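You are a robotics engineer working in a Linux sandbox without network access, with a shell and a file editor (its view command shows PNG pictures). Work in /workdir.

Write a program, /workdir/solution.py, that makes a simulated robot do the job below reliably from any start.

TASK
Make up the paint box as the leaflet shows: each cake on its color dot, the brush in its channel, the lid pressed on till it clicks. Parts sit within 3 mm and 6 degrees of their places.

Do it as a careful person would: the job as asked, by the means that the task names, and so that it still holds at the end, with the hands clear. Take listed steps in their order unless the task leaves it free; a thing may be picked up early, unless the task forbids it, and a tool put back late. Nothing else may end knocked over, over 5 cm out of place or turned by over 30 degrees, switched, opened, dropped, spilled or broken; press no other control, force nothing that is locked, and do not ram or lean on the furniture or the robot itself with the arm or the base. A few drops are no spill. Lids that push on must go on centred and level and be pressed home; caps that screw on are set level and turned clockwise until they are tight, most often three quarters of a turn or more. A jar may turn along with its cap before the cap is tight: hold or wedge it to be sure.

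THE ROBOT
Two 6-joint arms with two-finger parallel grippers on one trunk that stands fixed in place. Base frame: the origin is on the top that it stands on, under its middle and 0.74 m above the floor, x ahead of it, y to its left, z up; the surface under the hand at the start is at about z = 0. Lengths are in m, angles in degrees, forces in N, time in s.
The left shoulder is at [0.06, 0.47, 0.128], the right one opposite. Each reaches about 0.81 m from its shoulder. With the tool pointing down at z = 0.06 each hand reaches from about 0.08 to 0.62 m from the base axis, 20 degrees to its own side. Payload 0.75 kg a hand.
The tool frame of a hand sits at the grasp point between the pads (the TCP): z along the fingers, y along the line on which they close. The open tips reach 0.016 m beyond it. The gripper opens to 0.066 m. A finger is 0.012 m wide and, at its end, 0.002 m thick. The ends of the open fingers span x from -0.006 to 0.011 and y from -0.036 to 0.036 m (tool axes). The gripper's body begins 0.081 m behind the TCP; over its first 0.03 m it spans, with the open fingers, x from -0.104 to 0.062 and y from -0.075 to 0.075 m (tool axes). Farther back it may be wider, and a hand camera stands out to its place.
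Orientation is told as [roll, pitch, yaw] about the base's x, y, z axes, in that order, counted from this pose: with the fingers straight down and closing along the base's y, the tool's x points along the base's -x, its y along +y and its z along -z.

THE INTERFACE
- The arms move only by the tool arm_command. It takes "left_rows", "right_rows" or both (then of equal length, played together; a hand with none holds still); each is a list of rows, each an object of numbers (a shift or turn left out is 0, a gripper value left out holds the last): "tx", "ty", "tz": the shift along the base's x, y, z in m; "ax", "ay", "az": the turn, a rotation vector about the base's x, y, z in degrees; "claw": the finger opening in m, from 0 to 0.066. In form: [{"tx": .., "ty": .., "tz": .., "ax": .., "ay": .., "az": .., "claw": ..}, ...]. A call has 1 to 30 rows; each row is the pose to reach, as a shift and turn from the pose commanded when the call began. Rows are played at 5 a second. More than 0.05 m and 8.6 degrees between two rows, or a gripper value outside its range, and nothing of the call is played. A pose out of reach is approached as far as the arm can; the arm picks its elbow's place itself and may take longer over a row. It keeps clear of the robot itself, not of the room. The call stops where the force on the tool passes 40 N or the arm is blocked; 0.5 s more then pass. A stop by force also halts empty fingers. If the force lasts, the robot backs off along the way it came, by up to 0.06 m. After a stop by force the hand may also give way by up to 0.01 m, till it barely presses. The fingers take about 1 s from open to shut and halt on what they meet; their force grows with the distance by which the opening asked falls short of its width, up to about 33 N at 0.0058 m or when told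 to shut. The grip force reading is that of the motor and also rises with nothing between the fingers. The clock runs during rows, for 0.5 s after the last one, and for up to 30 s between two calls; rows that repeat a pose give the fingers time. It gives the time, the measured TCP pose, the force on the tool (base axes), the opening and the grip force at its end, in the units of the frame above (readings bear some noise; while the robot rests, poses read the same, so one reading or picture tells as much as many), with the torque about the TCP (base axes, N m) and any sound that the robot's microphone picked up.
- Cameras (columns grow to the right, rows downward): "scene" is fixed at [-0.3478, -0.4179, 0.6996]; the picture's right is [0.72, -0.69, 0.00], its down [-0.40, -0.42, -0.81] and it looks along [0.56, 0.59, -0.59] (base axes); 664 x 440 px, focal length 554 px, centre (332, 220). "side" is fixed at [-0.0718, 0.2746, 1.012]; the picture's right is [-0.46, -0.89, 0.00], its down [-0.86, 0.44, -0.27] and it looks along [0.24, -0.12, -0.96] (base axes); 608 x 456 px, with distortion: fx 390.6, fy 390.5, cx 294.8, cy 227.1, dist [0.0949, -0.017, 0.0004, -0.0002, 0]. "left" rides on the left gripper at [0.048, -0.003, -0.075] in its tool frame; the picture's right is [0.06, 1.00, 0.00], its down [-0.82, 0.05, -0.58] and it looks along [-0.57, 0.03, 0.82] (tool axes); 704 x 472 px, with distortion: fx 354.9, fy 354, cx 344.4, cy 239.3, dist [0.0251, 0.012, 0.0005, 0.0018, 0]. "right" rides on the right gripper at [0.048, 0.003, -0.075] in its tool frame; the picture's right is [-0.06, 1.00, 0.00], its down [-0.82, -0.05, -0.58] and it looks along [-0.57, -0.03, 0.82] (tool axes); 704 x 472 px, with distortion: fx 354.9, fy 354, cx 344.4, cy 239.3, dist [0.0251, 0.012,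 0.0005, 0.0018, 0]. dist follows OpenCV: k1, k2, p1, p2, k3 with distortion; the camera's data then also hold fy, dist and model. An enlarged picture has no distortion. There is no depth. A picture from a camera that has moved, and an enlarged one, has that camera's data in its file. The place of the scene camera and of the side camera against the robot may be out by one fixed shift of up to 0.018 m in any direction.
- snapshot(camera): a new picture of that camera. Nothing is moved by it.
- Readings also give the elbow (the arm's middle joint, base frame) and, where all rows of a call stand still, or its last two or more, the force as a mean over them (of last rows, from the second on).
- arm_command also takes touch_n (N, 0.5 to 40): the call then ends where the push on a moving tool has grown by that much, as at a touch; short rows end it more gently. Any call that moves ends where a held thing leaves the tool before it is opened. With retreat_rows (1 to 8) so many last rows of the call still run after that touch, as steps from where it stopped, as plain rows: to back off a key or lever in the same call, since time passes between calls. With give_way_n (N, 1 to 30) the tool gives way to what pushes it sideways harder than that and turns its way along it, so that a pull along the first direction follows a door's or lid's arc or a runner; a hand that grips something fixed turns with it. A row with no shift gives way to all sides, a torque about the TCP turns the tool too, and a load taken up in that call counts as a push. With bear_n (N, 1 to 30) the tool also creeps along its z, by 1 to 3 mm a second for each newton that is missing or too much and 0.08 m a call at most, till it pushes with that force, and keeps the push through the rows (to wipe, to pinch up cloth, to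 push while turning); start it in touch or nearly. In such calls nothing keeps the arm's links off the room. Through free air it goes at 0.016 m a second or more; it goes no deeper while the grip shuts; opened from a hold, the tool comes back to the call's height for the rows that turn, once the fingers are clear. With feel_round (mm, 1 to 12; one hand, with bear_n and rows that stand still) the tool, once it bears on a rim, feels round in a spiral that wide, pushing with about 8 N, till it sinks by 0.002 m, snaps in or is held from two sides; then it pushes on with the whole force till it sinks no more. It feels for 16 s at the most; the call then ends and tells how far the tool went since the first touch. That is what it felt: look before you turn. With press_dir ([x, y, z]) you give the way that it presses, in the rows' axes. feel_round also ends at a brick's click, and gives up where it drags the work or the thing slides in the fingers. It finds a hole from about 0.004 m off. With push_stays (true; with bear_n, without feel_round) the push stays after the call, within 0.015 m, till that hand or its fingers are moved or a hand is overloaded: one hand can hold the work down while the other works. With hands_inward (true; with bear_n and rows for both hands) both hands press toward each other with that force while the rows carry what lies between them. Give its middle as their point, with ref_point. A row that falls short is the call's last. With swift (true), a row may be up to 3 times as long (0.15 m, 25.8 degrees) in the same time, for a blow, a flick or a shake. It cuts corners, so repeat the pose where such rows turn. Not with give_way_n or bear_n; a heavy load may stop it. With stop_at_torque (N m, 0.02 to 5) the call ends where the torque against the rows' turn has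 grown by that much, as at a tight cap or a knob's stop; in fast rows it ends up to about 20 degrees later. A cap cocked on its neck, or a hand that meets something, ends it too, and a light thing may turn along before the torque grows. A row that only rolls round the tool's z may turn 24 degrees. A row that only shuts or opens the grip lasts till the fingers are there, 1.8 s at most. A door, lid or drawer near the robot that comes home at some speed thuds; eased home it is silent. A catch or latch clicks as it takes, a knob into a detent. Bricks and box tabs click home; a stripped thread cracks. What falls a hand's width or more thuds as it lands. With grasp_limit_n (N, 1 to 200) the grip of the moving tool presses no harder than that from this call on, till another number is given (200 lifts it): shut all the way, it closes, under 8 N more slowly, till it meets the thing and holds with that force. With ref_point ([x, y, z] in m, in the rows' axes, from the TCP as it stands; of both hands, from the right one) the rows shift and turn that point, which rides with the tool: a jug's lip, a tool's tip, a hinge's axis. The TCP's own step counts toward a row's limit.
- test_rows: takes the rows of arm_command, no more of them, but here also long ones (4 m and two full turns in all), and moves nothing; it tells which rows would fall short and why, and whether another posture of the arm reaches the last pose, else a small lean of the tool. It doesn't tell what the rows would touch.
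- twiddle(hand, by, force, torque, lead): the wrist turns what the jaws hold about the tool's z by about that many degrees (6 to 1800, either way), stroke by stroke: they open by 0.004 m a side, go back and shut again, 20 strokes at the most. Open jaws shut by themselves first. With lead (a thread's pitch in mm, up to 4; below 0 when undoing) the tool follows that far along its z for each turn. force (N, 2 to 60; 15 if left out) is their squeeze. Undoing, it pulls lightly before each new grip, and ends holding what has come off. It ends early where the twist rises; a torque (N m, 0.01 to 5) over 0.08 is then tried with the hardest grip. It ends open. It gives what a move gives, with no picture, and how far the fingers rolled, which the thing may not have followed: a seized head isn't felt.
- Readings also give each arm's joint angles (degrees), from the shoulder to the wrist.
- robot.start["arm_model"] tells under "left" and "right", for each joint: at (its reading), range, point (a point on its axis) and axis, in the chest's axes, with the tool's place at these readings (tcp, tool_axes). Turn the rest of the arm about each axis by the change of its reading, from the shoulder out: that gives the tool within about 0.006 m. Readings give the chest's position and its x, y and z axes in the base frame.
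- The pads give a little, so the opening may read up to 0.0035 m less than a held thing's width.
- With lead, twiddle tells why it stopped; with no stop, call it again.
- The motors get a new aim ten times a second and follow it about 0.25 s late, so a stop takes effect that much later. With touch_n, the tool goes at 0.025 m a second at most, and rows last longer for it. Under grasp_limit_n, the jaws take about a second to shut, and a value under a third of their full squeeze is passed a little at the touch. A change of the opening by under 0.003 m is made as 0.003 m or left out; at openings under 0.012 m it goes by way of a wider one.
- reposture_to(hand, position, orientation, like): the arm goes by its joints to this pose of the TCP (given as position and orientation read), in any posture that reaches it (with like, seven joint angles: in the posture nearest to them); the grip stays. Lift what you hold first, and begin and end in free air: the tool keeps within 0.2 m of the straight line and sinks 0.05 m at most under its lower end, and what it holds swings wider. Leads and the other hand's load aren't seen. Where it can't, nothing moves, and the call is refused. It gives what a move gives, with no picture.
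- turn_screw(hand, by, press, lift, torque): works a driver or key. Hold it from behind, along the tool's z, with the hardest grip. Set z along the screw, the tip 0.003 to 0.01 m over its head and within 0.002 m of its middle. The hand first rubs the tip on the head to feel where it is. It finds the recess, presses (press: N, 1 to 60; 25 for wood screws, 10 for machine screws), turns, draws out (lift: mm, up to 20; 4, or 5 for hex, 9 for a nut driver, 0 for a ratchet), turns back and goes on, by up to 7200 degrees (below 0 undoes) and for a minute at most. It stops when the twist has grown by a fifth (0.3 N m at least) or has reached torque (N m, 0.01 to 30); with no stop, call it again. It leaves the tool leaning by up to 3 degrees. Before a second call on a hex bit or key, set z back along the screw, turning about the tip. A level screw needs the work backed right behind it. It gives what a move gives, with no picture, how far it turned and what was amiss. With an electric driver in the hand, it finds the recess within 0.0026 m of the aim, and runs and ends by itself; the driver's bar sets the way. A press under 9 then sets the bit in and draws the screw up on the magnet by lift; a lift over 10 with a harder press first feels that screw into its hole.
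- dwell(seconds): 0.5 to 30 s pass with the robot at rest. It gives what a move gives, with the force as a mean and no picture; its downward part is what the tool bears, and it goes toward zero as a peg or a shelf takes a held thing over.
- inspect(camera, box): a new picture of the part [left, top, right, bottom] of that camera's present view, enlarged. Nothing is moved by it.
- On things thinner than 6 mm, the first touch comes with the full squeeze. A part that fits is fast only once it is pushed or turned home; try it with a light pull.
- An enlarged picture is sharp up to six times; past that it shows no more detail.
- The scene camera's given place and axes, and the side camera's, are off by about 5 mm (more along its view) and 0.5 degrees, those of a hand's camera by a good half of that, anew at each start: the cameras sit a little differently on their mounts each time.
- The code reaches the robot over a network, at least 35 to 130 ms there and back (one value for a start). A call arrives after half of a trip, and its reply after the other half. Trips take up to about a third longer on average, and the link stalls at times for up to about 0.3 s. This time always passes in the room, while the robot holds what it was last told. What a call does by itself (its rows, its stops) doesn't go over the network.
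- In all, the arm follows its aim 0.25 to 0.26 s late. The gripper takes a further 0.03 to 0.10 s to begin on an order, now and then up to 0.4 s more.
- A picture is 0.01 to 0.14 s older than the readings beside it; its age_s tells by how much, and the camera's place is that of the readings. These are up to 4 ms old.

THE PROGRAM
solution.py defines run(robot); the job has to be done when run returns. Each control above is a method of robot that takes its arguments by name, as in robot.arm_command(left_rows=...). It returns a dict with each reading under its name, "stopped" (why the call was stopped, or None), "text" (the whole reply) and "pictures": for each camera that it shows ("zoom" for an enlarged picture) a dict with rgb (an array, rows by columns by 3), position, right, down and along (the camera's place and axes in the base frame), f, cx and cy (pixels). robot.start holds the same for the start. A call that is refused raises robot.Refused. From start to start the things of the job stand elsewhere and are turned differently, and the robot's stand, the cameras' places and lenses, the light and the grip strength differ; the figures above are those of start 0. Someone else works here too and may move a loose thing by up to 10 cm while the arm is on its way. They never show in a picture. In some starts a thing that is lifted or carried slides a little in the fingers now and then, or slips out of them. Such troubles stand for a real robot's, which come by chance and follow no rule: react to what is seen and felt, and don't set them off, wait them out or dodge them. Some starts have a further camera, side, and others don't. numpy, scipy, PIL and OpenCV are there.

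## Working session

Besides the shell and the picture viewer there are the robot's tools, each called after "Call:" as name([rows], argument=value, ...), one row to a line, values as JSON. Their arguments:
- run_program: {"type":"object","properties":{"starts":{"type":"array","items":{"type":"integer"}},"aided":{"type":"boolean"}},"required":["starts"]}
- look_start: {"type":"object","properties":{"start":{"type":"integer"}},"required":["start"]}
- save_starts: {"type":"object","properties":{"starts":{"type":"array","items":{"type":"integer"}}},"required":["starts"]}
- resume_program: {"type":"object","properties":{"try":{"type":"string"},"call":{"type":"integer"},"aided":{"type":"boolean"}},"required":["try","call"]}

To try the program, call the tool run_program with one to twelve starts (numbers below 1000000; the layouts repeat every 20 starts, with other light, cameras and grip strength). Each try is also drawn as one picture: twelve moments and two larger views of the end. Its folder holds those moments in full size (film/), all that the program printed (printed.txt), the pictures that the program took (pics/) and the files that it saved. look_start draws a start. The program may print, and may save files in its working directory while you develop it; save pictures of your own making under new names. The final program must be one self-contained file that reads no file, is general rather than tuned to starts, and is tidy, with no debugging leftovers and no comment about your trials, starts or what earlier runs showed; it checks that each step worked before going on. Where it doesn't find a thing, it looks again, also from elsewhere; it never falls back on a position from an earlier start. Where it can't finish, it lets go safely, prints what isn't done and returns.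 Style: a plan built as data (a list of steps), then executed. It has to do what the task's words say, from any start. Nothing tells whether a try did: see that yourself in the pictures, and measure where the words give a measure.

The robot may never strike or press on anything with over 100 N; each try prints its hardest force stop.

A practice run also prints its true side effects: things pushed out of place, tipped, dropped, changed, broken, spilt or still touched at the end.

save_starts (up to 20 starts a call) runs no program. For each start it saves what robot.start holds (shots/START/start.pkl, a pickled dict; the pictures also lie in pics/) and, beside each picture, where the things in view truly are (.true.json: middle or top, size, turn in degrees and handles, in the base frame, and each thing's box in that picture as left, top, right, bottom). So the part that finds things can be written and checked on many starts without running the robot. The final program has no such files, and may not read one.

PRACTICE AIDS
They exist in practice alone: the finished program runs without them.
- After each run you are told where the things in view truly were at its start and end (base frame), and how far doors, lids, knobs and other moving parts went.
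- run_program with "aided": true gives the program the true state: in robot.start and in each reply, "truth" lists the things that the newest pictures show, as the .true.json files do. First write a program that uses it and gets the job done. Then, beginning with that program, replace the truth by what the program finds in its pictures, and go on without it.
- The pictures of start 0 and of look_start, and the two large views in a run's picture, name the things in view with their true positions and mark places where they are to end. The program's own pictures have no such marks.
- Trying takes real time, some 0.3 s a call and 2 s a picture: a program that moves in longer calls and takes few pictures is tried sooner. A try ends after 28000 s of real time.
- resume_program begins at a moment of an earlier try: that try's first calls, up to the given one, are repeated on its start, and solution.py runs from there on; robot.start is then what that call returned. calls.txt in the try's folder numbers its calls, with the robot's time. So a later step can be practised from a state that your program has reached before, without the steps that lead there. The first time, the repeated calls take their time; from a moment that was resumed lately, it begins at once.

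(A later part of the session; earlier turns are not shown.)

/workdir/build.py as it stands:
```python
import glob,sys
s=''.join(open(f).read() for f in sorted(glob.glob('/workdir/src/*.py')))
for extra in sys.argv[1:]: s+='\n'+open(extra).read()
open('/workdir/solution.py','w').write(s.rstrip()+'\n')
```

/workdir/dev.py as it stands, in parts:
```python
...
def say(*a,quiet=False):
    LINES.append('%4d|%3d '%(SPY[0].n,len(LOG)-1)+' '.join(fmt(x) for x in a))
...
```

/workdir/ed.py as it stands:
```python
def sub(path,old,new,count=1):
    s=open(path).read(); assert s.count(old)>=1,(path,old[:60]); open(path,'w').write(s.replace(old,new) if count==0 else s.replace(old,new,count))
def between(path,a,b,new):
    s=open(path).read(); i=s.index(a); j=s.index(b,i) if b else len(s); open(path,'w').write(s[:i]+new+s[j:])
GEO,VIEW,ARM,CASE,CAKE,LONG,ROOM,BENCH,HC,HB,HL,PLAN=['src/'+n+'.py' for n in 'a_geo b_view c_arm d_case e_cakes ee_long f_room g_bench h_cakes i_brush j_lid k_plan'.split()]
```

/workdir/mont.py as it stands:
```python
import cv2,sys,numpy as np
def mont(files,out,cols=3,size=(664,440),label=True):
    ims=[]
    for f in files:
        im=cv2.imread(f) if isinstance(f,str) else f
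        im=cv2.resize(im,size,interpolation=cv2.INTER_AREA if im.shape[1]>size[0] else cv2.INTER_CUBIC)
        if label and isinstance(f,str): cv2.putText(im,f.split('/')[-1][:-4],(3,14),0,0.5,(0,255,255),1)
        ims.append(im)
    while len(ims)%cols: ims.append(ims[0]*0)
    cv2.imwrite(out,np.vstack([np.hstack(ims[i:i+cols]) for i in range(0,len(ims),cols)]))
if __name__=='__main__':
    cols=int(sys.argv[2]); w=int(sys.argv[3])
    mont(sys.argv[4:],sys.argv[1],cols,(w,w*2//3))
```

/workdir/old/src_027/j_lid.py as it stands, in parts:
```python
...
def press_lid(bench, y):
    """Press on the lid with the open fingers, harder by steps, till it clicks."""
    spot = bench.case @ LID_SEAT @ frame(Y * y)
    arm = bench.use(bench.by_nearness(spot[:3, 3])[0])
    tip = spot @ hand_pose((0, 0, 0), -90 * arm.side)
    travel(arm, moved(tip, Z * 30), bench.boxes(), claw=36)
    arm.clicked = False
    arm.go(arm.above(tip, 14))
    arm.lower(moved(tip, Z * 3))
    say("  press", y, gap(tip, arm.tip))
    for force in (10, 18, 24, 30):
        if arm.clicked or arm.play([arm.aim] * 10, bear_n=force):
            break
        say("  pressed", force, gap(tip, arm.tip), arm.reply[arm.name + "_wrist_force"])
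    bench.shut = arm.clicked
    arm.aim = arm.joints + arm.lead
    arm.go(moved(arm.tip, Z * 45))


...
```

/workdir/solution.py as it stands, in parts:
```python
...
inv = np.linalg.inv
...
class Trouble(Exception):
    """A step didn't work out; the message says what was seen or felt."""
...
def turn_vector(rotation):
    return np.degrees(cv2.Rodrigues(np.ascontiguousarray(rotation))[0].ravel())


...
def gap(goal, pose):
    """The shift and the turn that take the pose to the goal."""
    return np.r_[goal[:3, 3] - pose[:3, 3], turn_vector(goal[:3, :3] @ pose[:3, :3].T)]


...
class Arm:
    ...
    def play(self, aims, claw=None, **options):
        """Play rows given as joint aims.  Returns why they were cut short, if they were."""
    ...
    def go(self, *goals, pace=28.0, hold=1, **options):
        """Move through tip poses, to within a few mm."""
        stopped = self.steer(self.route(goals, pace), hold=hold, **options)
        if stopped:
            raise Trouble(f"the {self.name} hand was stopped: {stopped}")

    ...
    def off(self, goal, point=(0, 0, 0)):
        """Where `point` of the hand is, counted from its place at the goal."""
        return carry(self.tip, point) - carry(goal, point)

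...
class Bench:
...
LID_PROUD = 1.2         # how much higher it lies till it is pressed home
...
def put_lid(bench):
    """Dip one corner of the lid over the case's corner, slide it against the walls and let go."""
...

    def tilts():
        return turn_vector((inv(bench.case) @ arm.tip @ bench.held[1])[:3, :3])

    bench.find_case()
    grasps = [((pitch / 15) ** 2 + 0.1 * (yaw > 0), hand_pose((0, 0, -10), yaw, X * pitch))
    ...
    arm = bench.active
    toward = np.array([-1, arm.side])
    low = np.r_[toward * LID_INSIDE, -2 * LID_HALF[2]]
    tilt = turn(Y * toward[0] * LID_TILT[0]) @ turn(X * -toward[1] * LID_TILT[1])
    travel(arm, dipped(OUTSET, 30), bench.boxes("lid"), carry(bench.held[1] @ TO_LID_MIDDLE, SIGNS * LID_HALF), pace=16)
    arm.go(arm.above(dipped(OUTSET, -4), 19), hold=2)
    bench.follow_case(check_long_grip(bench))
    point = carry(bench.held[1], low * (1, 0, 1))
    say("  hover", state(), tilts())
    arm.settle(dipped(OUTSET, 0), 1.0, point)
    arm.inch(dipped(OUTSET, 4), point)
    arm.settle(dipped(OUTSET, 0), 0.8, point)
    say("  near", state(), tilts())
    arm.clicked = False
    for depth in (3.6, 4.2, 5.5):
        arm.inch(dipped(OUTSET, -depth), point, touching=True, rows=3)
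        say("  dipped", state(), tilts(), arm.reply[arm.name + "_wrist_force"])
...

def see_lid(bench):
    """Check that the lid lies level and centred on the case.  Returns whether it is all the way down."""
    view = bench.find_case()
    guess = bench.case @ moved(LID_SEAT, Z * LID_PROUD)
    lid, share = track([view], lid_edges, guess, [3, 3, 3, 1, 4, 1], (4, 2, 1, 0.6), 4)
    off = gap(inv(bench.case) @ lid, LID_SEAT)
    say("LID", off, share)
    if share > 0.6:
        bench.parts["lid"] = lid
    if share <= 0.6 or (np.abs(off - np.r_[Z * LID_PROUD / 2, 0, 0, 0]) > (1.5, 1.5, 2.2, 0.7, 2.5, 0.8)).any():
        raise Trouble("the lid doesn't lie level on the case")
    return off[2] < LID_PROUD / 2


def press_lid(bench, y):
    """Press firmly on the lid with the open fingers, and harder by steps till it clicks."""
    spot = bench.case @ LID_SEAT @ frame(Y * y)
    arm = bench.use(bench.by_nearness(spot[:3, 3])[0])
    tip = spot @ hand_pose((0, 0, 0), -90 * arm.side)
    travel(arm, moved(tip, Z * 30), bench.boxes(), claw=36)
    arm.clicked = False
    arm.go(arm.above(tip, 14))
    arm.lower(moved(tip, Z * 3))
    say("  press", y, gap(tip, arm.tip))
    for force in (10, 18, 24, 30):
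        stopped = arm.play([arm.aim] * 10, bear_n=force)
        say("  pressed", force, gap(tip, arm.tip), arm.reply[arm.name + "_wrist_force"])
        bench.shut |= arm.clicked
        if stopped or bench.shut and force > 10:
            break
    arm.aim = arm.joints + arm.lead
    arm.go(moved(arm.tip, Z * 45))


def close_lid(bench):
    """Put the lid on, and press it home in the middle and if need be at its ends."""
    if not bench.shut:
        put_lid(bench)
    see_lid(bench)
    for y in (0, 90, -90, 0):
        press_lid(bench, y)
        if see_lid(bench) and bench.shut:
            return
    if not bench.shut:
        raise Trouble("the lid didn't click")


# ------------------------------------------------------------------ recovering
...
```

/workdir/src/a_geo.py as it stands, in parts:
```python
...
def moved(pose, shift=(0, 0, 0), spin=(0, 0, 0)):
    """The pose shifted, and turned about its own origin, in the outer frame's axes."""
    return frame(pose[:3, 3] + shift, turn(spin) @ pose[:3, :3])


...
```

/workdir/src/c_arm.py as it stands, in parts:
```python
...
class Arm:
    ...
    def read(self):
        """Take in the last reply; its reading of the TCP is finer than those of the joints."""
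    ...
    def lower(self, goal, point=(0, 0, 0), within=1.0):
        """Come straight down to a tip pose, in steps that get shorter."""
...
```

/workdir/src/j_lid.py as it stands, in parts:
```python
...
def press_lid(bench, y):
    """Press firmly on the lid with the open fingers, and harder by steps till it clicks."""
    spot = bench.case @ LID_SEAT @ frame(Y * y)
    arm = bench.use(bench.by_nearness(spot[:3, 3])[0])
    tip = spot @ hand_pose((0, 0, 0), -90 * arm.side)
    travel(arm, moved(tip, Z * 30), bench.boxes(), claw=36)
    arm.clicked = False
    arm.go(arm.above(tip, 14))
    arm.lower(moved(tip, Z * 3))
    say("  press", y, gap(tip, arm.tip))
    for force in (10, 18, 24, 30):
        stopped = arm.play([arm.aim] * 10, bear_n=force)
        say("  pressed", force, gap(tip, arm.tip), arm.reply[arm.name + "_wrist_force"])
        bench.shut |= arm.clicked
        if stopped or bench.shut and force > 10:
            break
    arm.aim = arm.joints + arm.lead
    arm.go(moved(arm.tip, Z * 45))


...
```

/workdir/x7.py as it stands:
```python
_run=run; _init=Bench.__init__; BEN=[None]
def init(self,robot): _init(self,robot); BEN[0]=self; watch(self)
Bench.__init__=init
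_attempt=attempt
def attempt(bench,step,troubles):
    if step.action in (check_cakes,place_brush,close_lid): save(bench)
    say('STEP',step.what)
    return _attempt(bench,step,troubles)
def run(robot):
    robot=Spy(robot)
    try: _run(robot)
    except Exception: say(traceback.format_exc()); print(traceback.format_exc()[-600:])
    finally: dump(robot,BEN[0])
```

View /workdir/runs/028_start66/film.png

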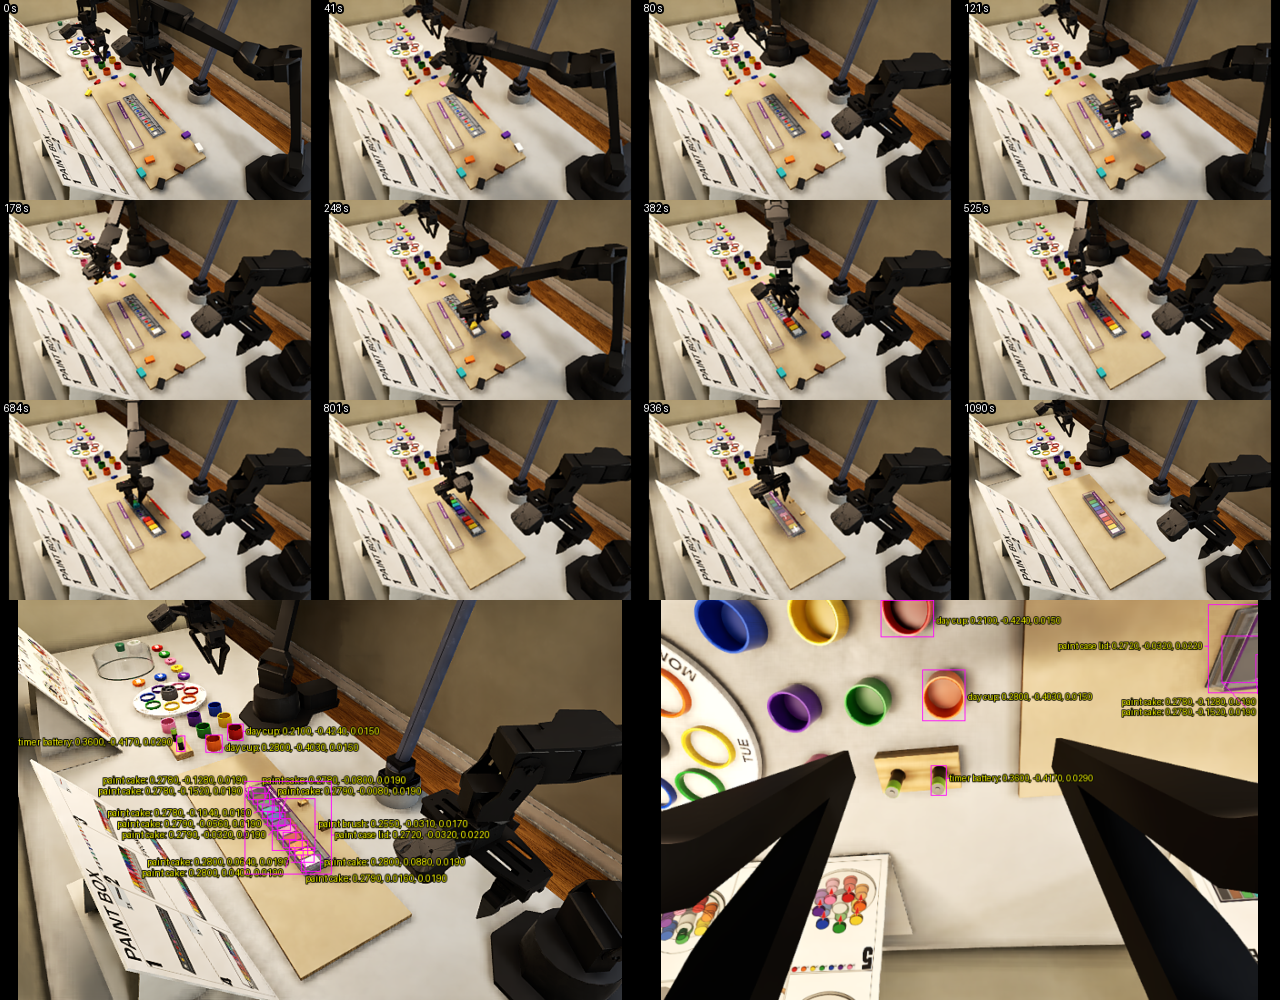

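```bash
cd /workdir && python3 - <<'E'
exec(open('ed.py').read())
sub(HL,"    arm.lower(moved(tip, Z * 3))\n","    arm.lower(moved(tip, Z * 4.5))\n")
E
python3 mkresume.py 027_start66 742 23 "see_lid(b);;seat=b.case@LID_SEAT;;arm=b.active;;tip=seat@hand_pose((0,0,-9),90);;b.view_from(arm,backed(tip,38));;take(b,'lid',tip,58,8);;arm.go(moved(tip,Z*14),pace=7);;arm.look();;say([t for t in robot.truth if 'case' in t['name']].__repr__());;arm.lower(tip);;arm.grip(66);;arm.go(moved(tip,Z*40))"
```

```text
[692, 696, 730, 734, 738, 742]
```

Call:
resume_program(try="027_start66", call=829, aided=true)

```text
start 66: the program ran to its end; ended at 1026 s after 27 calls; force stops 0; side effects: none; picture: runs/029_start66/film.png
truly, at the start (base frame, m): paint cake middle [0.188, 0.23, 0.016], turned 169.0 degrees; paint cake middle [0.418, -0.282, 0.012], turned 124.0 degrees; paint cake middle [0.359, 0.183, 0.016], turned -100.0 degrees; paint cake middle [0.353, -0.346, 0.011], turned 127.0 degrees; paint cake middle [0.257, -0.257, 0.016], turned 7.0 degrees; paint cake middle [0.191, 0.16, 0.016], turned 92.0 degrees; paint cake middle [0.265, -0.338, 0.012], turned 126.0 degrees; paint cake middle [0.406, 0.211, 0.016], turned -176.0 degrees; paint cake middle [0.182, -0.301, 0.014], turned 31.0 degrees; paint cake middle [0.294, 0.263, 0.016], turned -151.0 degrees; paint cake middle [0.373, 0.274, 0.014], turned 140.0 degrees; paint brush middle [0.202, -0.03, 0.022], turned -90.0 degrees; paint case lid middle [0.364, -0.011, 0.018], turned -96.0 degrees; timer battery middle [0.36, -0.417, 0.029], turned -90.0 degrees; paint kit board middle [0.297, -0.03, 0.011], turned -90.0 degrees; paint case middle [0.272, -0.03, 0.013], turned -90.0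 degrees
truly, at the end (base frame, m): paint cake middle [0.278, 0.088, 0.019], turned 90.0 degrees; paint cake middle [0.278, 0.064, 0.019], turned -91.0 degrees; paint cake middle [0.278, 0.04, 0.019], turned 89.0 degrees; paint cake middle [0.277, 0.016, 0.019], turned -91.0 degrees; paint cake middle [0.277, -0.008, 0.019], turned 89.0 degrees; paint cake middle [0.277, -0.032, 0.019], turned -91.0 degrees; paint cake middle [0.277, -0.056, 0.019], turned 89.0 degrees; paint cake middle [0.276, -0.08, 0.019], turned 89.0 degrees; paint cake middle [0.276, -0.104, 0.019], turned 89.0 degrees; paint cake middle [0.276, -0.128, 0.019], turned -91.0 degrees; paint cake middle [0.276, -0.152, 0.019], turned 89.0 degrees; paint brush middle [0.253, -0.031, 0.017], turned -91.0 degrees; paint case lid middle [0.27, -0.032, 0.022], turned -91.0 degrees; day cup middle [0.28, -0.403, 0.015], turned -90.0 degrees; day cup middle [0.21, -0.424, 0.015], turned -90.0 degrees; timer battery middle [0.36, -0.417, 0.029], turned -90.0 degrees
DONE
```

```bash
cd /workdir && cat runs/029_start66/log.txt | cut -c1-400
```

```text
   6|  2   find case [0.34 -0.18 0.10 0.00 0.00 -0.18] 0.94
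   6|  2 LID [0.48 -0.17 1.29 0.03 -0.17 -0.00] 0.88
  13|  3   grasp off [0.50 0.58 0.78 1.42 -0.22 0.25] lean 0.00 reach 480.13
  14|  3   held 57.40
  16|  4 [{'name': 'paint case lid', 'centre': [0.267, -0.036, 0.027], 'size': [0.273, 0.058, 0.017], 'yaw': -90.0, 'tilt': 1, 'foot_top_z': [0.017, 0.037]}, {'name': 'paint case', 'centre': [0.268, -0.036, 0.018], 'size': [0.273, 0.058, 0.008], 'yaw': -90.0, 'tilt': 1, 'foot_top_z': [0.013, 0.024]}]
  25|  4 STEP take the hands clear
  27|  4 END time 1026.20
```

```bash
cd /workdir && python3 - <<'E'
exec(open('ed.py').read())
between(HL,"    for force in (10, 18, 24, 30):",None,'''    for force in (10, 18, 24, 30):
        if arm.clicked or arm.play([arm.aim] * 10, bear_n=force):
            break
        say("  pressed", force, gap(tip, arm.tip), arm.reply[arm.name + "_wrist_force"])
    bench.shut = arm.clicked
    arm.aim = arm.joints + arm.lead
    arm.go(moved(arm.tip, Z * 45))


def close_lid(bench):
    """Put the lid on, and press it in the middle and if need be at its ends."""
    if not bench.shut:
        put_lid(bench)
    check_lid(bench)
    for y in (0, 90, -90):
        if not bench.shut:
            press_lid(bench, y)
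            check_lid(bench)
    if not bench.shut:
        raise Trouble("the lid didn't click")


''')
sub(HL,"Press firmly on the lid with the open fingers, and harder by steps till it clicks.","Press on the lid with the open fingers, harder by steps, till it clicks.")
sub(HL,'''def see_lid(bench):
    """Check that the lid lies level and centred on the case.  Returns whether it is all the way down."""''','''def check_lid(bench):
    """See from above that the lid lies level and centred on the case."""''')
sub(HL,"    return off[2] < LID_PROUD / 2\n","")
sub(HL,'''    def tilts():
        return turn_vector((inv(bench.case) @ arm.tip @ bench.held[1])[:3, :3])

''','')
sub(HL,", tilts()","",0)
E
python3 build.py dev.py x7.py; python3 -c "import ast;ast.parse(open('/workdir/solution.py').read())"
```

```text
(no output)
```

Call:
run_program(starts=[80,88,94,70,72,73,75,76,77,78,79,83], aided=true)

```text
start 80: the program ran to its end; ended at 1047 s after 960 calls; force stops 0; side effects: none; picture: runs/030_start80/film.png
truly, at the start (base frame, m): paint cake middle [0.091, 0.337, 0.007], turned -145.0 degrees; paint cake middle [0.27, -0.166, 0.016], turned 0.0 degrees; paint cake middle [0.278, 0.285, 0.016], turned 56.0 degrees; paint cake middle [0.405, -0.244, 0.011], turned -31.0 degrees; paint cake middle [0.401, -0.189, 0.016], turned 3.0 degrees; paint cake middle [0.2, 0.255, 0.016], turned -142.0 degrees; paint cake middle [0.281, -0.243, 0.011], turned -53.0 degrees; paint cake middle [0.362, 0.26, 0.016], turned -86.0 degrees; paint cake middle [0.242, -0.116, 0.016], turned 61.0 degrees; paint cake middle [0.384, 0.383, 0.007], turned -98.0 degrees; paint cake middle [0.397, 0.306, 0.016], turned 51.0 degrees; paint brush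 middle [0.202, 0.07, 0.022], turned -90.0 degrees; paint case lid middle [0.363, 0.07, 0.018], turned -90.0 degrees; paint case middle [0.272, 0.07, 0.013], turned -90.0 degrees; paint kit board middle [0.297, 0.07, 0.011], turned -90.0 degrees; paint box leaflet middle [0.572, 0.179, 0.133], turned -99.0 degrees
truly, at the end (base frame, m): paint cake middle [0.276, 0.194, 0.019], turned -91.0 degrees; paint cake middle [0.276, 0.17, 0.019], turned -91.0 degrees; paint cake middle [0.276, 0.146, 0.019], turned -91.0 degrees; paint cake middle [0.275, 0.122, 0.019], turned -91.0 degrees; paint cake middle [0.275, 0.098, 0.019], turned 89.0 degrees; paint cake middle [0.275, 0.074, 0.019], turned 89.0 degrees; paint cake middle [0.274, 0.05, 0.019], turned 88.0 degrees; paint cake middle [0.274, 0.026, 0.019], turned -91.0 degrees; paint cake middle [0.273, 0.002, 0.019], turned 89.0 degrees; paint cake middle [0.273, -0.022, 0.019], turned 89.0 degrees; paint cake middle [0.272, -0.046, 0.019], turned -91.0 degrees; paint brush middle [0.251, 0.075, 0.017], turned -91.0 degrees; paint case lid middle [0.268, 0.074, 0.021], turned -91.0 degrees; day cup middle [0.28, -0.375, 0.015], turned -90.0 degrees; day cup middle [0.21, -0.397, 0.015], turned -90.0 degrees; day cup middle [0.21, -0.324, 0.015], turned -90.0 degrees
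Done: the cakes and the brush are in, and the lid has clicked shut.

start 88: the program ran to its end; ended at 949 s after 833 calls; force stops 0; side effects: none; picture: runs/030_start88/film.png
truly, at the start (base frame, m): paint cake middle [0.129, 0.288, 0.007], turned 150.0 degrees; paint cake middle [0.179, -0.165, 0.013], turned -135.0 degrees; paint cake middle [0.173, 0.092, 0.01], turned -21.0 degrees; paint cake middle [0.25, -0.304, 0.016], turned 86.0 degrees; paint cake middle [0.185, -0.347, 0.01], turned 109.0 degrees; paint cake middle [0.287, 0.248, 0.016], turned 74.0 degrees; paint cake middle [0.385, -0.32, 0.016], turned -113.0 degrees; paint cake middle [0.218, 0.162, 0.016], turned -120.0 degrees; paint cake middle [0.276, -0.258, 0.016], turned -26.0 degrees; paint cake middle [0.398, 0.266, 0.016], turned 166.0 degrees; paint cake middle [0.402, 0.202, 0.016], turned -96.0 degrees; paint brush middle [0.202, -0.03, 0.022], turned -90.0 degrees; paint case lid middle [0.363, -0.03, 0.018], turned -90.0 degrees; paint case middle [0.272, -0.03, 0.013], turned -90.0 degrees; paint kit board middle [0.297, -0.03, 0.011], turned -90.0 degrees; paint box leaflet middle [0.59, -0.007, 0.133], turned -91.0 degrees
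truly, at the end (base frame, m): paint cake middle [0.275, 0.088, 0.019], turned 90.0 degrees; paint cake middle [0.275, 0.064, 0.019], turned 91.0 degrees; paint cake middle [0.275, 0.04, 0.019], turned -89.0 degrees; paint cake middle [0.275, 0.016, 0.019], turned -89.0 degrees; paint cake middle [0.276, -0.009, 0.019], turned -90.0 degrees; paint cake middle [0.276, -0.032, 0.019], turned 91.0 degrees; paint cake middle [0.276, -0.056, 0.019], turned 91.0 degrees; paint cake middle [0.276, -0.08, 0.019], turned -90.0 degrees; paint cake middle [0.277, -0.104, 0.019], turned 91.0 degrees; paint cake middle [0.276, -0.128, 0.019], turned 91.0 degrees; paint cake middle [0.277, -0.153, 0.019], turned 90.0 degrees; paint brush middle [0.252, -0.034, 0.017], turned -90.0 degrees; paint case lid middle [0.269, -0.033, 0.021], turned -90.0 degrees; day cup middle [0.21, -0.424, 0.015], turned -90.0 degrees; day cup middle [0.28, -0.403, 0.015], turned -90.0 degrees; day cup middle [0.28, -0.475, 0.015], turned -90.0 degrees
Done: the cakes and the brush are in, and the lid has clicked shut.

start 94: the program ran to its end; ended at 844 s after 762 calls; force stops 0; side effects: none; picture: runs/030_start94/film.png
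truly, at the start (base frame, m): paint cake middle [0.195, 0.306, 0.016], turned -175.0 degrees; paint cake middle [0.27, -0.175, 0.016], turned 18.0 degrees; paint cake middle [0.253, 0.221, 0.016], turned 28.0 degrees; paint cake middle [0.342, -0.166, 0.016], turned 119.0 degrees; paint cake middle [0.319, -0.257, 0.016], turned 41.0 degrees; paint cake middle [0.207, 0.144, 0.016], turned -74.0 degrees; paint cake middle [0.383, -0.227, 0.016], turned 80.0 degrees; paint cake middle [0.42, 0.287, 0.011], turned -90.0 degrees; paint cake middle [0.429, -0.272, 0.01], turned -154.0 degrees; paint cake middle [0.203, -0.125, 0.016], turned -84.0 degrees; paint cake middle [0.172, 0.201, 0.011], turned -134.0 degrees; paint brush middle [0.202, 0.02, 0.022], turned -90.0 degrees; paint case lid middle [0.363, 0.02, 0.018], turned -90.0 degrees; paint kit board middle [0.297, 0.02, 0.011], turned -90.0 degrees; paint case middle [0.272, 0.02, 0.013], turned -90.0 degrees; paint box leaflet middle [0.589, 0.06, 0.133], turned -96.0 degrees
truly, at the end (base frame, m): paint cake middle [0.276, 0.145, 0.019], turned 91.0 degrees; paint cake middle [0.276, 0.121, 0.019], turned -89.0 degrees; paint cake middle [0.277, 0.097, 0.019], turned -89.0 degrees; paint cake middle [0.277, 0.073, 0.019], turned 91.0 degrees; paint cake middle [0.277, 0.049, 0.019], turned -89.0 degrees; paint cake middle [0.278, 0.026, 0.019], turned -90.0 degrees; paint cake middle [0.278, 0.001, 0.019], turned -89.0 degrees; paint cake middle [0.278, -0.023, 0.019], turned 91.0 degrees; paint cake middle [0.279, -0.047, 0.019], turned 91.0 degrees; paint cake middle [0.279, -0.071, 0.019], turned 91.0 degrees; paint cake middle [0.279, -0.095, 0.019], turned -89.0 degrees; paint brush middle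 [0.254, 0.027, 0.017], turned -89.0 degrees; paint case lid middle [0.271, 0.025, 0.021], turned -90.0 degrees; day cup middle [0.21, -0.374, 0.015], turned -90.0 degrees; day cup middle [0.28, -0.353, 0.015], turned -90.0 degrees; day cup middle [0.21, -0.447, 0.015], turned -90.0 degrees
Done: the cakes and the brush are in, and the lid has clicked shut.

start 70: the program ran to its end; ended at 977 s after 823 calls; force stops 0; side effects: none; picture: runs/030_start70/film.png
truly, at the start (base frame, m): paint cake middle [0.222, 0.279, 0.012], turned -8.0 degrees; paint cake middle [0.329, -0.32, 0.016], turned -107.0 degrees; paint cake middle [0.415, 0.213, 0.012], turned 38.0 degrees; paint cake middle [0.196, -0.168, 0.016], turned 111.0 degrees; paint cake middle [0.397, -0.335, 0.014], turned -22.0 degrees; paint cake middle [0.329, 0.153, 0.016], turned 15.0 degrees; paint cake middle [0.331, -0.273, 0.016], turned 83.0 degrees; paint cake middle [0.195, 0.127, 0.016], turned -95.0 degrees; paint cake middle [0.337, -0.205, 0.016], turned 49.0 degrees; paint cake middle [0.172, 0.182, 0.007], turned 168.0 degrees; paint cake middle [0.294, 0.291, 0.007], turned -25.0 degrees; paint brush middle [0.202, -0.03, 0.022], turned -90.0 degrees; paint case lid middle [0.363, -0.03, 0.018], turned -90.0 degrees; paint case middle [0.272, -0.03, 0.013], turned -90.0 degrees; paint kit board middle [0.297, -0.03, 0.011], turned -90.0 degrees; paint box leaflet middle [0.569, -0.111, 0.133], turned -97.0 degrees
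truly, at the end (base frame, m): paint cake middle [0.276, 0.086, 0.019], turned -89.0 degrees; paint cake middle [0.276, 0.062, 0.019], turned 91.0 degrees; paint cake middle [0.276, 0.037, 0.019], turned 91.0 degrees; paint cake middle [0.277, 0.013, 0.019], turned -89.0 degrees; paint cake middle [0.277, -0.011, 0.019], turned -89.0 degrees; paint cake middle [0.278, -0.035, 0.019], turned 91.0 degrees; paint cake middle [0.278, -0.059, 0.019], turned 91.0 degrees; paint cake middle [0.278, -0.082, 0.019], turned -89.0 degrees; paint cake middle [0.279, -0.107, 0.019], turned 91.0 degrees; paint cake middle [0.279, -0.131, 0.019], turned -89.0 degrees; paint cake middle [0.28, -0.155, 0.019], turned 91.0 degrees; paint brush middle [0.254, -0.036, 0.017], turned -89.0 degrees; paint case lid middle [0.271, -0.035, 0.021], turned -89.0 degrees; day cup middle [0.28, -0.403, 0.015], turned -90.0 degrees; day cup middle [0.21, -0.424, 0.015], turned -90.0 degrees; timer battery middle [0.36, -0.417, 0.029], turned -90.0 degrees
Done: the cakes and the brush are in, and the lid has clicked shut.

start 72: the program ran to its end; ended at 1011 s after 817 calls; force stops 0; side effects: none; picture: runs/030_start72/film.png
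truly, at the start (base frame, m): paint cake middle [0.275, 0.341, 0.007], turned -2.0 degrees; paint cake middle [0.358, -0.317, 0.016], turned -86.0 degrees; paint cake middle [0.175, 0.2, 0.007], turned -176.0 degrees; paint cake middle [0.238, -0.254, 0.016], turned 27.0 degrees; paint cake middle [0.164, -0.201, 0.01], turned 95.0 degrees; paint cake middle [0.398, 0.283, 0.011], turned -68.0 degrees; paint cake middle [0.218, -0.321, 0.016], turned 95.0 degrees; paint cake middle [0.312, 0.247, 0.016], turned -83.0 degrees; paint cake middle [0.376, -0.271, 0.016], turned 10.0 degrees; paint cake middle [0.24, 0.178, 0.016], turned -174.0 degrees; paint cake middle [0.36, 0.198, 0.016], turned -112.0 degrees; paint brush middle [0.202, -0.03, 0.022], turned -90.0 degrees; paint case lid middle [0.363, -0.03, 0.018], turned -90.0 degrees; paint kit board middle [0.297, -0.03, 0.011], turned -90.0 degrees; paint case middle [0.272, -0.03, 0.013], turned -90.0 degrees; paint box leaflet middle [0.582, -0.052, 0.133], turned -88.0 degrees
truly, at the end (base frame, m): paint cake middle [0.271, 0.082, 0.019], turned -88.0 degrees; paint cake middle [0.272, 0.058, 0.019], turned -88.0 degrees; paint cake middle [0.273, 0.034, 0.019], turned 92.0 degrees; paint cake middle [0.273, 0.01, 0.019], turned 92.0 degrees; paint cake middle [0.274, -0.014, 0.019], turned 92.0 degrees; paint cake middle [0.274, -0.038, 0.019], turned 91.0 degrees; paint cake middle [0.275, -0.062, 0.019], turned -88.0 degrees; paint cake middle [0.276, -0.086, 0.019], turned 92.0 degrees; paint cake middle [0.277, -0.11, 0.019], turned -88.0 degrees; paint cake middle [0.277, -0.134, 0.019], turned -88.0 degrees; paint cake middle [0.278, -0.158, 0.019], turned -89.0 degrees; paint brush middle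 [0.251, -0.04, 0.017], turned -88.0 degrees; paint case lid middle [0.268, -0.038, 0.021], turned -89.0 degrees; day cup middle [0.28, -0.403, 0.015], turned -90.0 degrees; day cup middle [0.21, -0.424, 0.015], turned -90.0 degrees; timer battery middle [0.36, -0.417, 0.029], turned -90.0 degrees
Done: the cakes and the brush are in, and the lid has clicked shut.

start 73: the program ran to its end; ended at 1025 s after 857 calls; force stops 0; side effects: none; picture: runs/030_start73/film.png
truly, at the start (base frame, m): paint cake middle [0.229, 0.245, 0.016], turned 5.0 degrees; paint cake middle [0.383, -0.334, 0.014], turned 169.0 degrees; paint cake middle [0.381, 0.281, 0.012], turned 122.0 degrees; paint cake middle [0.166, -0.181, 0.01], turned 73.0 degrees; paint cake middle [0.321, -0.344, 0.01], turned -71.0 degrees; paint cake middle [0.327, 0.284, 0.007], turned 96.0 degrees; paint cake middle [0.242, -0.343, 0.012], turned 155.0 degrees; paint cake middle [0.295, 0.185, 0.016], turned 54.0 degrees; paint cake middle [0.318, -0.252, 0.016], turned 86.0 degrees; paint cake middle [0.388, 0.231, 0.016], turned -73.0 degrees; paint cake middle [0.315, 0.132, 0.016], turned 103.0 degrees; paint brush middle [0.202, -0.03, 0.022], turned -90.0 degrees; paint case lid middle [0.363, -0.03, 0.018], turned -90.0 degrees; paint case middle [0.272, -0.03, 0.013], turned -90.0 degrees; paint kit board middle [0.297, -0.03, 0.011], turned -90.0 degrees; paint box leaflet middle [0.569, -0.106, 0.133], turned -85.0 degrees
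truly, at the end (base frame, m): paint cake middle [0.277, 0.086, 0.019], turned -90.0 degrees; paint cake middle [0.277, 0.062, 0.019], turned 90.0 degrees; paint cake middle [0.277, 0.038, 0.019], turned -90.0 degrees; paint cake middle [0.277, 0.014, 0.019], turned 90.0 degrees; paint cake middle [0.277, -0.01, 0.019], turned 91.0 degrees; paint cake middle [0.277, -0.035, 0.019], turned -90.0 degrees; paint cake middle [0.277, -0.058, 0.019], turned -90.0 degrees; paint cake middle [0.277, -0.083, 0.019], turned 90.0 degrees; paint cake middle [0.277, -0.107, 0.019], turned 90.0 degrees; paint cake middle [0.277, -0.131, 0.019], turned -90.0 degrees; paint cake middle [0.277, -0.155, 0.019], turned -90.0 degrees; paint brush middle [0.254, -0.035, 0.017], turned -90.0 degrees; paint case lid middle [0.27, -0.035, 0.021], turned -90.0 degrees; day cup middle [0.21, -0.424, 0.015], turned -90.0 degrees; day cup middle [0.28, -0.403, 0.015], turned -90.0 degrees; timer battery middle [0.36, -0.417, 0.029], turned -90.0 degrees
Done: the cakes and the brush are in, and the lid has clicked shut.

start 75: the program ran to its end; ended at 875 s after 745 calls; force stops 0; side effects: none; picture: runs/030_start75/film.png
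truly, at the start (base frame, m): paint cake middle [0.112, 0.312, 0.007], turned 86.0 degrees; paint cake middle [0.314, -0.264, 0.016], turned -125.0 degrees; paint cake middle [0.342, 0.284, 0.007], turned -104.0 degrees; paint cake middle [0.394, -0.323, 0.016], turned -31.0 degrees; paint cake middle [0.209, -0.165, 0.016], turned -37.0 degrees; paint cake middle [0.309, 0.141, 0.016], turned -1.0 degrees; paint cake middle [0.36, -0.199, 0.016], turned 101.0 degrees; paint cake middle [0.237, 0.165, 0.016], turned 101.0 degrees; paint cake middle [0.183, -0.285, 0.014], turned -145.0 degrees; paint cake middle [0.288, 0.255, 0.016], turned 96.0 degrees; paint cake middle [0.334, 0.217, 0.016], turned 92.0 degrees; paint brush middle [0.202, -0.03, 0.022], turned -90.0 degrees; paint case lid middle [0.363, -0.03, 0.018], turned -90.0 degrees; paint box leaflet middle [0.558, 0.073, 0.133], turned -93.0 degrees; paint case middle [0.272, -0.03, 0.013], turned -90.0 degrees; paint kit board middle [0.297, -0.03, 0.011], turned -90.0 degrees
truly, at the end (base frame, m): paint cake middle [0.275, 0.086, 0.019], turned -90.0 degrees; paint cake middle [0.276, 0.062, 0.019], turned 90.0 degrees; paint cake middle [0.275, 0.039, 0.019], turned 90.0 degrees; paint cake middle [0.276, 0.015, 0.019], turned -90.0 degrees; paint cake middle [0.275, -0.01, 0.019], turned 90.0 degrees; paint cake middle [0.276, -0.034, 0.019], turned 90.0 degrees; paint cake middle [0.276, -0.058, 0.019], turned -90.0 degrees; paint cake middle [0.275, -0.081, 0.019], turned -90.0 degrees; paint cake middle [0.275, -0.106, 0.019], turned -90.0 degrees; paint cake middle [0.275, -0.129, 0.019], turned -90.0 degrees; paint cake middle [0.275, -0.153, 0.019], turned -90.0 degrees; paint brush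 middle [0.25, -0.034, 0.017], turned -90.0 degrees; paint case lid middle [0.268, -0.033, 0.021], turned -90.0 degrees; day cup middle [0.28, -0.403, 0.015], turned -90.0 degrees; day cup middle [0.21, -0.424, 0.015], turned -90.0 degrees; timer battery middle [0.36, -0.417, 0.029], turned -90.0 degrees
Done: the cakes and the brush are in, and the lid has clicked shut.

start 76: the program ran to its end; ended at 1050 s after 880 calls; force stops 0; side effects: none; picture: runs/030_start76/film.png
truly, at the start (base frame, m): paint cake middle [0.154, 0.323, 0.007], turned 52.0 degrees; paint cake middle [0.42, -0.266, 0.012], turned -57.0 degrees; paint cake middle [0.329, 0.274, 0.014], turned -30.0 degrees; paint cake middle [0.172, -0.246, 0.007], turned 3.0 degrees; paint cake middle [0.328, -0.206, 0.016], turned -56.0 degrees; paint cake middle [0.221, 0.206, 0.016], turned -143.0 degrees; paint cake middle [0.345, -0.337, 0.013], turned 47.0 degrees; paint cake middle [0.349, 0.213, 0.016], turned -158.0 degrees; paint cake middle [0.169, -0.333, 0.007], turned 42.0 degrees; paint cake middle [0.173, 0.151, 0.011], turned 127.0 degrees; paint cake middle [0.403, 0.256, 0.016], turned -118.0 degrees; paint brush middle [0.202, -0.03, 0.022], turned -90.0 degrees; paint case lid middle [0.363, -0.03, 0.018], turned -90.0 degrees; timer battery middle [0.36, -0.417, 0.029], turned -90.0 degrees; paint kit board middle [0.297, -0.03, 0.011], turned -90.0 degrees; paint case middle [0.272, -0.03, 0.013], turned -90.0 degrees
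truly, at the end (base frame, m): paint cake middle [0.278, 0.082, 0.019], turned 90.0 degrees; paint cake middle [0.278, 0.058, 0.019], turned 90.0 degrees; paint cake middle [0.278, 0.034, 0.019], turned 90.0 degrees; paint cake middle [0.278, 0.01, 0.019], turned 90.0 degrees; paint cake middle [0.278, -0.014, 0.019], turned 90.0 degrees; paint cake middle [0.278, -0.038, 0.019], turned -90.0 degrees; paint cake middle [0.278, -0.062, 0.019], turned -90.0 degrees; paint cake middle [0.278, -0.086, 0.019], turned 90.0 degrees; paint cake middle [0.278, -0.11, 0.019], turned 90.0 degrees; paint cake middle [0.278, -0.134, 0.019], turned -90.0 degrees; paint cake middle [0.278, -0.158, 0.019], turned 90.0 degrees; paint brush middle [0.253, -0.039, 0.017], turned -90.0 degrees; paint case lid middle [0.271, -0.038, 0.021], turned -90.0 degrees; day cup middle [0.28, -0.403, 0.015], turned -90.0 degrees; day cup middle [0.21, -0.424, 0.015], turned -90.0 degrees; timer battery middle [0.36, -0.417, 0.029], turned -90.0 degrees
Done: the cakes and the brush are in, and the lid has clicked shut.

start 77: the program ran to its end; ended at 914 s after 802 calls; force stops 0; side effects: none; picture: runs/030_start77/film.png
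truly, at the start (base frame, m): paint cake middle [0.203, 0.285, 0.011], turned -43.0 degrees; paint cake middle [0.277, -0.26, 0.016], turned 103.0 degrees; paint cake middle [0.298, 0.137, 0.016], turned 6.0 degrees; paint cake middle [0.388, -0.343, 0.011], turned 133.0 degrees; paint cake middle [0.36, -0.257, 0.016], turned -31.0 degrees; paint cake middle [0.404, 0.281, 0.007], turned 86.0 degrees; paint cake middle [0.201, -0.219, 0.016], turned -122.0 degrees; paint cake middle [0.419, 0.232, 0.012], turned -132.0 degrees; paint cake middle [0.177, -0.322, 0.01], turned 4.0 degrees; paint cake middle [0.209, 0.131, 0.016], turned 32.0 degrees; paint cake middle [0.35, 0.241, 0.016], turned -115.0 degrees; paint brush middle [0.202, -0.03, 0.022], turned -90.0 degrees; paint case lid middle [0.363, -0.03, 0.018], turned -90.0 degrees; paint case middle [0.272, -0.03, 0.013], turned -90.0 degrees; paint kit board middle [0.297, -0.03, 0.011], turned -90.0 degrees; timer battery middle [0.36, -0.417, 0.029], turned -90.0 degrees
truly, at the end (base frame, m): paint cake middle [0.279, 0.081, 0.019], turned -91.0 degrees; paint cake middle [0.279, 0.057, 0.019], turned 89.0 degrees; paint cake middle [0.278, 0.033, 0.019], turned -91.0 degrees; paint cake middle [0.278, 0.009, 0.019], turned 89.0 degrees; paint cake middle [0.277, -0.015, 0.019], turned -91.0 degrees; paint cake middle [0.277, -0.039, 0.019], turned -90.0 degrees; paint cake middle [0.277, -0.063, 0.019], turned -91.0 degrees; paint cake middle [0.276, -0.087, 0.019], turned 89.0 degrees; paint cake middle [0.276, -0.111, 0.019], turned 89.0 degrees; paint cake middle [0.275, -0.135, 0.019], turned 89.0 degrees; paint cake middle [0.275, -0.159, 0.019], turned -91.0 degrees; paint brush middle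 [0.253, -0.039, 0.017], turned -90.0 degrees; paint case lid middle [0.27, -0.039, 0.021], turned -91.0 degrees; day cup middle [0.21, -0.424, 0.015], turned -90.0 degrees; day cup middle [0.28, -0.403, 0.015], turned -90.0 degrees; timer battery middle [0.36, -0.417, 0.029], turned -90.0 degrees
Done: the cakes and the brush are in, and the lid has clicked shut.

start 78: the program ran to its end; ended at 949 s after 810 calls; force stops 0; side effects: none; picture: runs/030_start78/film.png
truly, at the start (base frame, m): paint cake middle [0.247, 0.332, 0.016], turned 150.0 degrees; paint cake middle [0.389, -0.183, 0.016], turned -86.0 degrees; paint cake middle [0.332, 0.361, 0.016], turned 138.0 degrees; paint cake middle [0.316, -0.158, 0.016], turned 103.0 degrees; paint cake middle [0.184, -0.112, 0.015], turned 120.0 degrees; paint cake middle [0.312, 0.312, 0.016], turned -174.0 degrees; paint cake middle [0.212, -0.244, 0.01], turned 109.0 degrees; paint cake middle [0.362, 0.26, 0.016], turned -86.0 degrees; paint cake middle [0.268, -0.249, 0.007], turned -81.0 degrees; paint cake middle [0.296, 0.243, 0.016], turned 163.0 degrees; paint cake middle [0.237, 0.275, 0.016], turned -28.0 degrees; paint brush middle [0.202, 0.07, 0.022], turned -90.0 degrees; paint case lid middle [0.363, 0.07, 0.018], turned -90.0 degrees; paint box leaflet middle [0.536, -0.04, 0.133], turned -92.0 degrees; paint case middle [0.272, 0.07, 0.013], turned -90.0 degrees; paint kit board middle [0.297, 0.07, 0.011], turned -90.0 degrees
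truly, at the end (base frame, m): paint cake middle [0.274, 0.203, 0.019], turned 92.0 degrees; paint cake middle [0.274, 0.179, 0.019], turned -88.0 degrees; paint cake middle [0.275, 0.155, 0.019], turned 92.0 degrees; paint cake middle [0.275, 0.131, 0.019], turned 92.0 degrees; paint cake middle [0.276, 0.107, 0.019], turned 92.0 degrees; paint cake middle [0.277, 0.083, 0.019], turned 92.0 degrees; paint cake middle [0.277, 0.059, 0.019], turned 92.0 degrees; paint cake middle [0.278, 0.036, 0.019], turned -88.0 degrees; paint cake middle [0.279, 0.011, 0.019], turned 92.0 degrees; paint cake middle [0.279, -0.013, 0.019], turned 92.0 degrees; paint cake middle [0.28, -0.037, 0.019], turned 92.0 degrees; paint brush middle [0.253, 0.083, 0.017], turned -88.0 degrees; paint case lid middle [0.27, 0.083, 0.021], turned -88.0 degrees; day cup middle [0.21, -0.324, 0.015], turned -90.0 degrees; day cup middle [0.21, -0.397, 0.015], turned -90.0 degrees; day cup middle [0.28, -0.375, 0.015], turned -90.0 degrees
Trying to put the pink cake on its dot: the fingers closed to 12 mm on the pink cake
Done: the cakes and the brush are in, and the lid has clicked shut.

start 79: the program ran to its end; ended at 1050 s after 849 calls; force stops 0; side effects: none; picture: runs/030_start79/film.png
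truly, at the start (base frame, m): paint cake middle [0.18, 0.235, 0.013], turned 96.0 degrees; paint cake middle [0.178, -0.343, 0.007], turned 17.0 degrees; paint cake middle [0.306, 0.281, 0.012], turned 133.0 degrees; paint cake middle [0.247, -0.263, 0.016], turned 79.0 degrees; paint cake middle [0.386, -0.334, 0.014], turned -35.0 degrees; paint cake middle [0.355, 0.203, 0.016], turned -121.0 degrees; paint cake middle [0.324, -0.262, 0.016], turned -61.0 degrees; paint cake middle [0.283, 0.157, 0.016], turned -96.0 degrees; paint cake middle [0.183, -0.175, 0.014], turned -131.0 degrees; paint cake middle [0.285, 0.202, 0.016], turned -50.0 degrees; paint cake middle [0.4, 0.26, 0.016], turned 180.0 degrees; paint brush middle [0.202, -0.03, 0.022], turned -90.0 degrees; paint case lid middle [0.363, -0.03, 0.018], turned -90.0 degrees; paint case middle [0.272, -0.03, 0.013], turned -90.0 degrees; paint kit board middle [0.297, -0.03, 0.011], turned -90.0 degrees; paint box leaflet middle [0.557, -0.103, 0.133], turned -95.0 degrees
truly, at the end (base frame, m): paint cake middle [0.274, 0.084, 0.019], turned -89.0 degrees; paint cake middle [0.275, 0.06, 0.019], turned -89.0 degrees; paint cake middle [0.275, 0.036, 0.019], turned 91.0 degrees; paint cake middle [0.275, 0.012, 0.019], turned 91.0 degrees; paint cake middle [0.276, -0.012, 0.019], turned -89.0 degrees; paint cake middle [0.276, -0.036, 0.019], turned 91.0 degrees; paint cake middle [0.277, -0.06, 0.019], turned 91.0 degrees; paint cake middle [0.277, -0.084, 0.019], turned -89.0 degrees; paint cake middle [0.277, -0.108, 0.019], turned 91.0 degrees; paint cake middle [0.278, -0.132, 0.019], turned 91.0 degrees; paint cake middle [0.278, -0.156, 0.019], turned 91.0 degrees; paint brush middle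 [0.253, -0.037, 0.017], turned -89.0 degrees; paint case lid middle [0.269, -0.036, 0.021], turned -89.0 degrees; day cup middle [0.28, -0.403, 0.015], turned -90.0 degrees; day cup middle [0.21, -0.424, 0.015], turned -90.0 degrees; timer battery middle [0.36, -0.417, 0.029], turned -90.0 degrees
Done: the cakes and the brush are in, and the lid has clicked shut.

start 83: the program ran to its end; ended at 908 s after 785 calls; force stops 0; side effects: none; picture: runs/030_start83/film.png
truly, at the start (base frame, m): paint cake middle [0.194, 0.274, 0.014], turned -177.0 degrees; paint cake middle [0.227, -0.233, 0.016], turned 126.0 degrees; paint cake middle [0.299, 0.22, 0.016], turned -177.0 degrees; paint cake middle [0.425, -0.265, 0.007], turned -12.0 degrees; paint cake middle [0.328, -0.269, 0.016], turned 43.0 degrees; paint cake middle [0.191, 0.18, 0.016], turned -114.0 degrees; paint cake middle [0.281, -0.316, 0.016], turned 103.0 degrees; paint cake middle [0.42, 0.222, 0.007], turned -3.0 degrees; paint cake middle [0.353, -0.224, 0.016], turned 74.0 degrees; paint cake middle [0.199, 0.122, 0.016], turned -159.0 degrees; paint cake middle [0.244, 0.152, 0.016], turned 102.0 degrees; paint brush middle [0.202, -0.03, 0.022], turned -90.0 degrees; paint case lid middle [0.363, -0.03, 0.018], turned -90.0 degrees; paint case middle [0.272, -0.03, 0.013], turned -90.0 degrees; paint kit board middle [0.297, -0.03, 0.011], turned -90.0 degrees; paint box leaflet middle [0.558, 0.01, 0.133], turned -94.0 degrees
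truly, at the end (base frame, m): paint cake middle [0.276, 0.082, 0.019], turned 90.0 degrees; paint cake middle [0.276, 0.059, 0.019], turned 90.0 degrees; paint cake middle [0.277, 0.035, 0.019], turned 90.0 degrees; paint cake middle [0.277, 0.011, 0.019], turned -90.0 degrees; paint cake middle [0.277, -0.013, 0.019], turned 90.0 degrees; paint cake middle [0.277, -0.037, 0.019], turned -89.0 degrees; paint cake middle [0.278, -0.062, 0.019], turned -90.0 degrees; paint cake middle [0.278, -0.085, 0.019], turned -90.0 degrees; paint cake middle [0.278, -0.109, 0.019], turned 90.0 degrees; paint cake middle [0.278, -0.133, 0.019], turned -89.0 degrees; paint cake middle [0.278, -0.157, 0.019], turned -90.0 degrees; paint brush middle [0.254, -0.038, 0.017], turned -90.0 degrees; paint case lid middle [0.271, -0.037, 0.021], turned -89.0 degrees; day cup middle [0.21, -0.424, 0.015], turned -90.0 degrees; day cup middle [0.28, -0.403, 0.015], turned -90.0 degrees; timer battery middle [0.36, -0.417, 0.029], turned -90.0 degrees
Trying to put the white cake on its dot: the white cake wasn't at its place any more
Done: the cakes and the brush are in, and the lid has clicked shut.
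```

```bash
cd /workdir && ls; ls shots | head -30; ls start0/pics; ls runs | head -20; ls /workdir/*.png /workdir/*.md /workdir/*.txt 2>/dev/null
```

```text
an.py
base.py
build.py
cal.pkl
cal.py
det_base.pkl
det_new.pkl
det_wb.pkl
det_wbref.pkl
dev.py
ds.py
ed.py
kin.pkl
kin.py
kin2.py
lib.py
mkresume.py
mkseen.py
mont.py
old
pics
plot.py
runs
shots
solution.py
src
start0
summ.py
t.py
t2.py
t3.py
t4.py
t5.py
t6.py
t7.py
t8.py
tints.pkl
v
x1.py
x2.py
x3.py
x4.py
x5.py
x6.py
x7.py
x8.py
x9.py
0
1
10
11
12
13
14
15
16
17
18
19
2
3
4
5
6
7
8
9
000_left.json
000_left.png
000_right.json
000_right.png
000_scene.json
000_scene.png
000_side.json
000_side.png
002_start4
003_start4
004_start1
004_start4
005_start20
006_start22
006_start23
006_start25
006_start26
006_start27
006_start28
006_start29
006_start31
006_start32
006_start33
006_start34
006_start36
007_start22
008_start22
008_start23
```

View /workdir/start0/pics/000_scene.png

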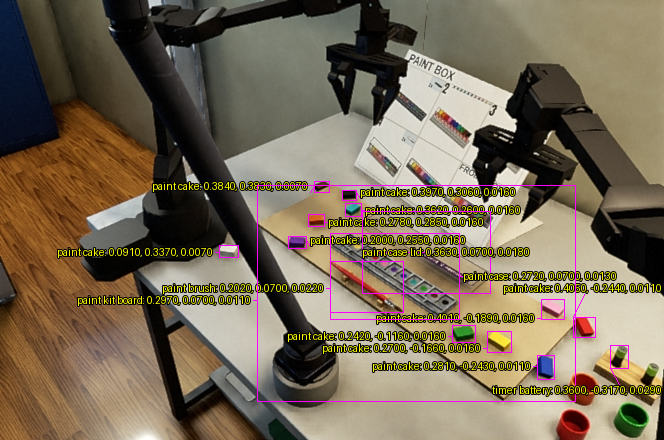

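```bash
cd /workdir && ls -t v | tail -30; ls pics | head; ls runs/002_start4/pics runs/003_start4/pics | head -40
```

```text
m.png
a.png
b.png
right18.png
right12.png
right6.png
right0.png
left18.png
left12.png
left6.png
left0.png
side18.png
side12.png
side6.png
side0.png
scene18.png
scene12.png
scene6.png
scene0.png
runs/002_start4/pics:
000_left.json
000_left.png
000_right.json
000_right.png
000_scene.json
000_scene.png
000_side.json
000_side.png
001_zoom.json
001_zoom.png
002_zoom.json
002_zoom.png
003_zoom.json
003_zoom.png
004_zoom.json
004_zoom.png
005_zoom.json
005_zoom.png
006_zoom.json
006_zoom.png
007_zoom.json
007_zoom.png
008_zoom.json
008_zoom.png
009_left.json
009_left.png
011_zoom.json
011_zoom.png
012_zoom.json
012_zoom.png

runs/003_start4/pics:
000_left.json
000_left.png
000_right.json
000_right.png
000_scene.json
000_scene.png
000_side.json
```

```bash
cd /workdir && python3 mont.py /tmp/a.png 4 400 runs/002_start4/pics/00[1-8]_zoom.png runs/002_start4/pics/01[1-4]_zoom.png
```

```text
(no output)
```

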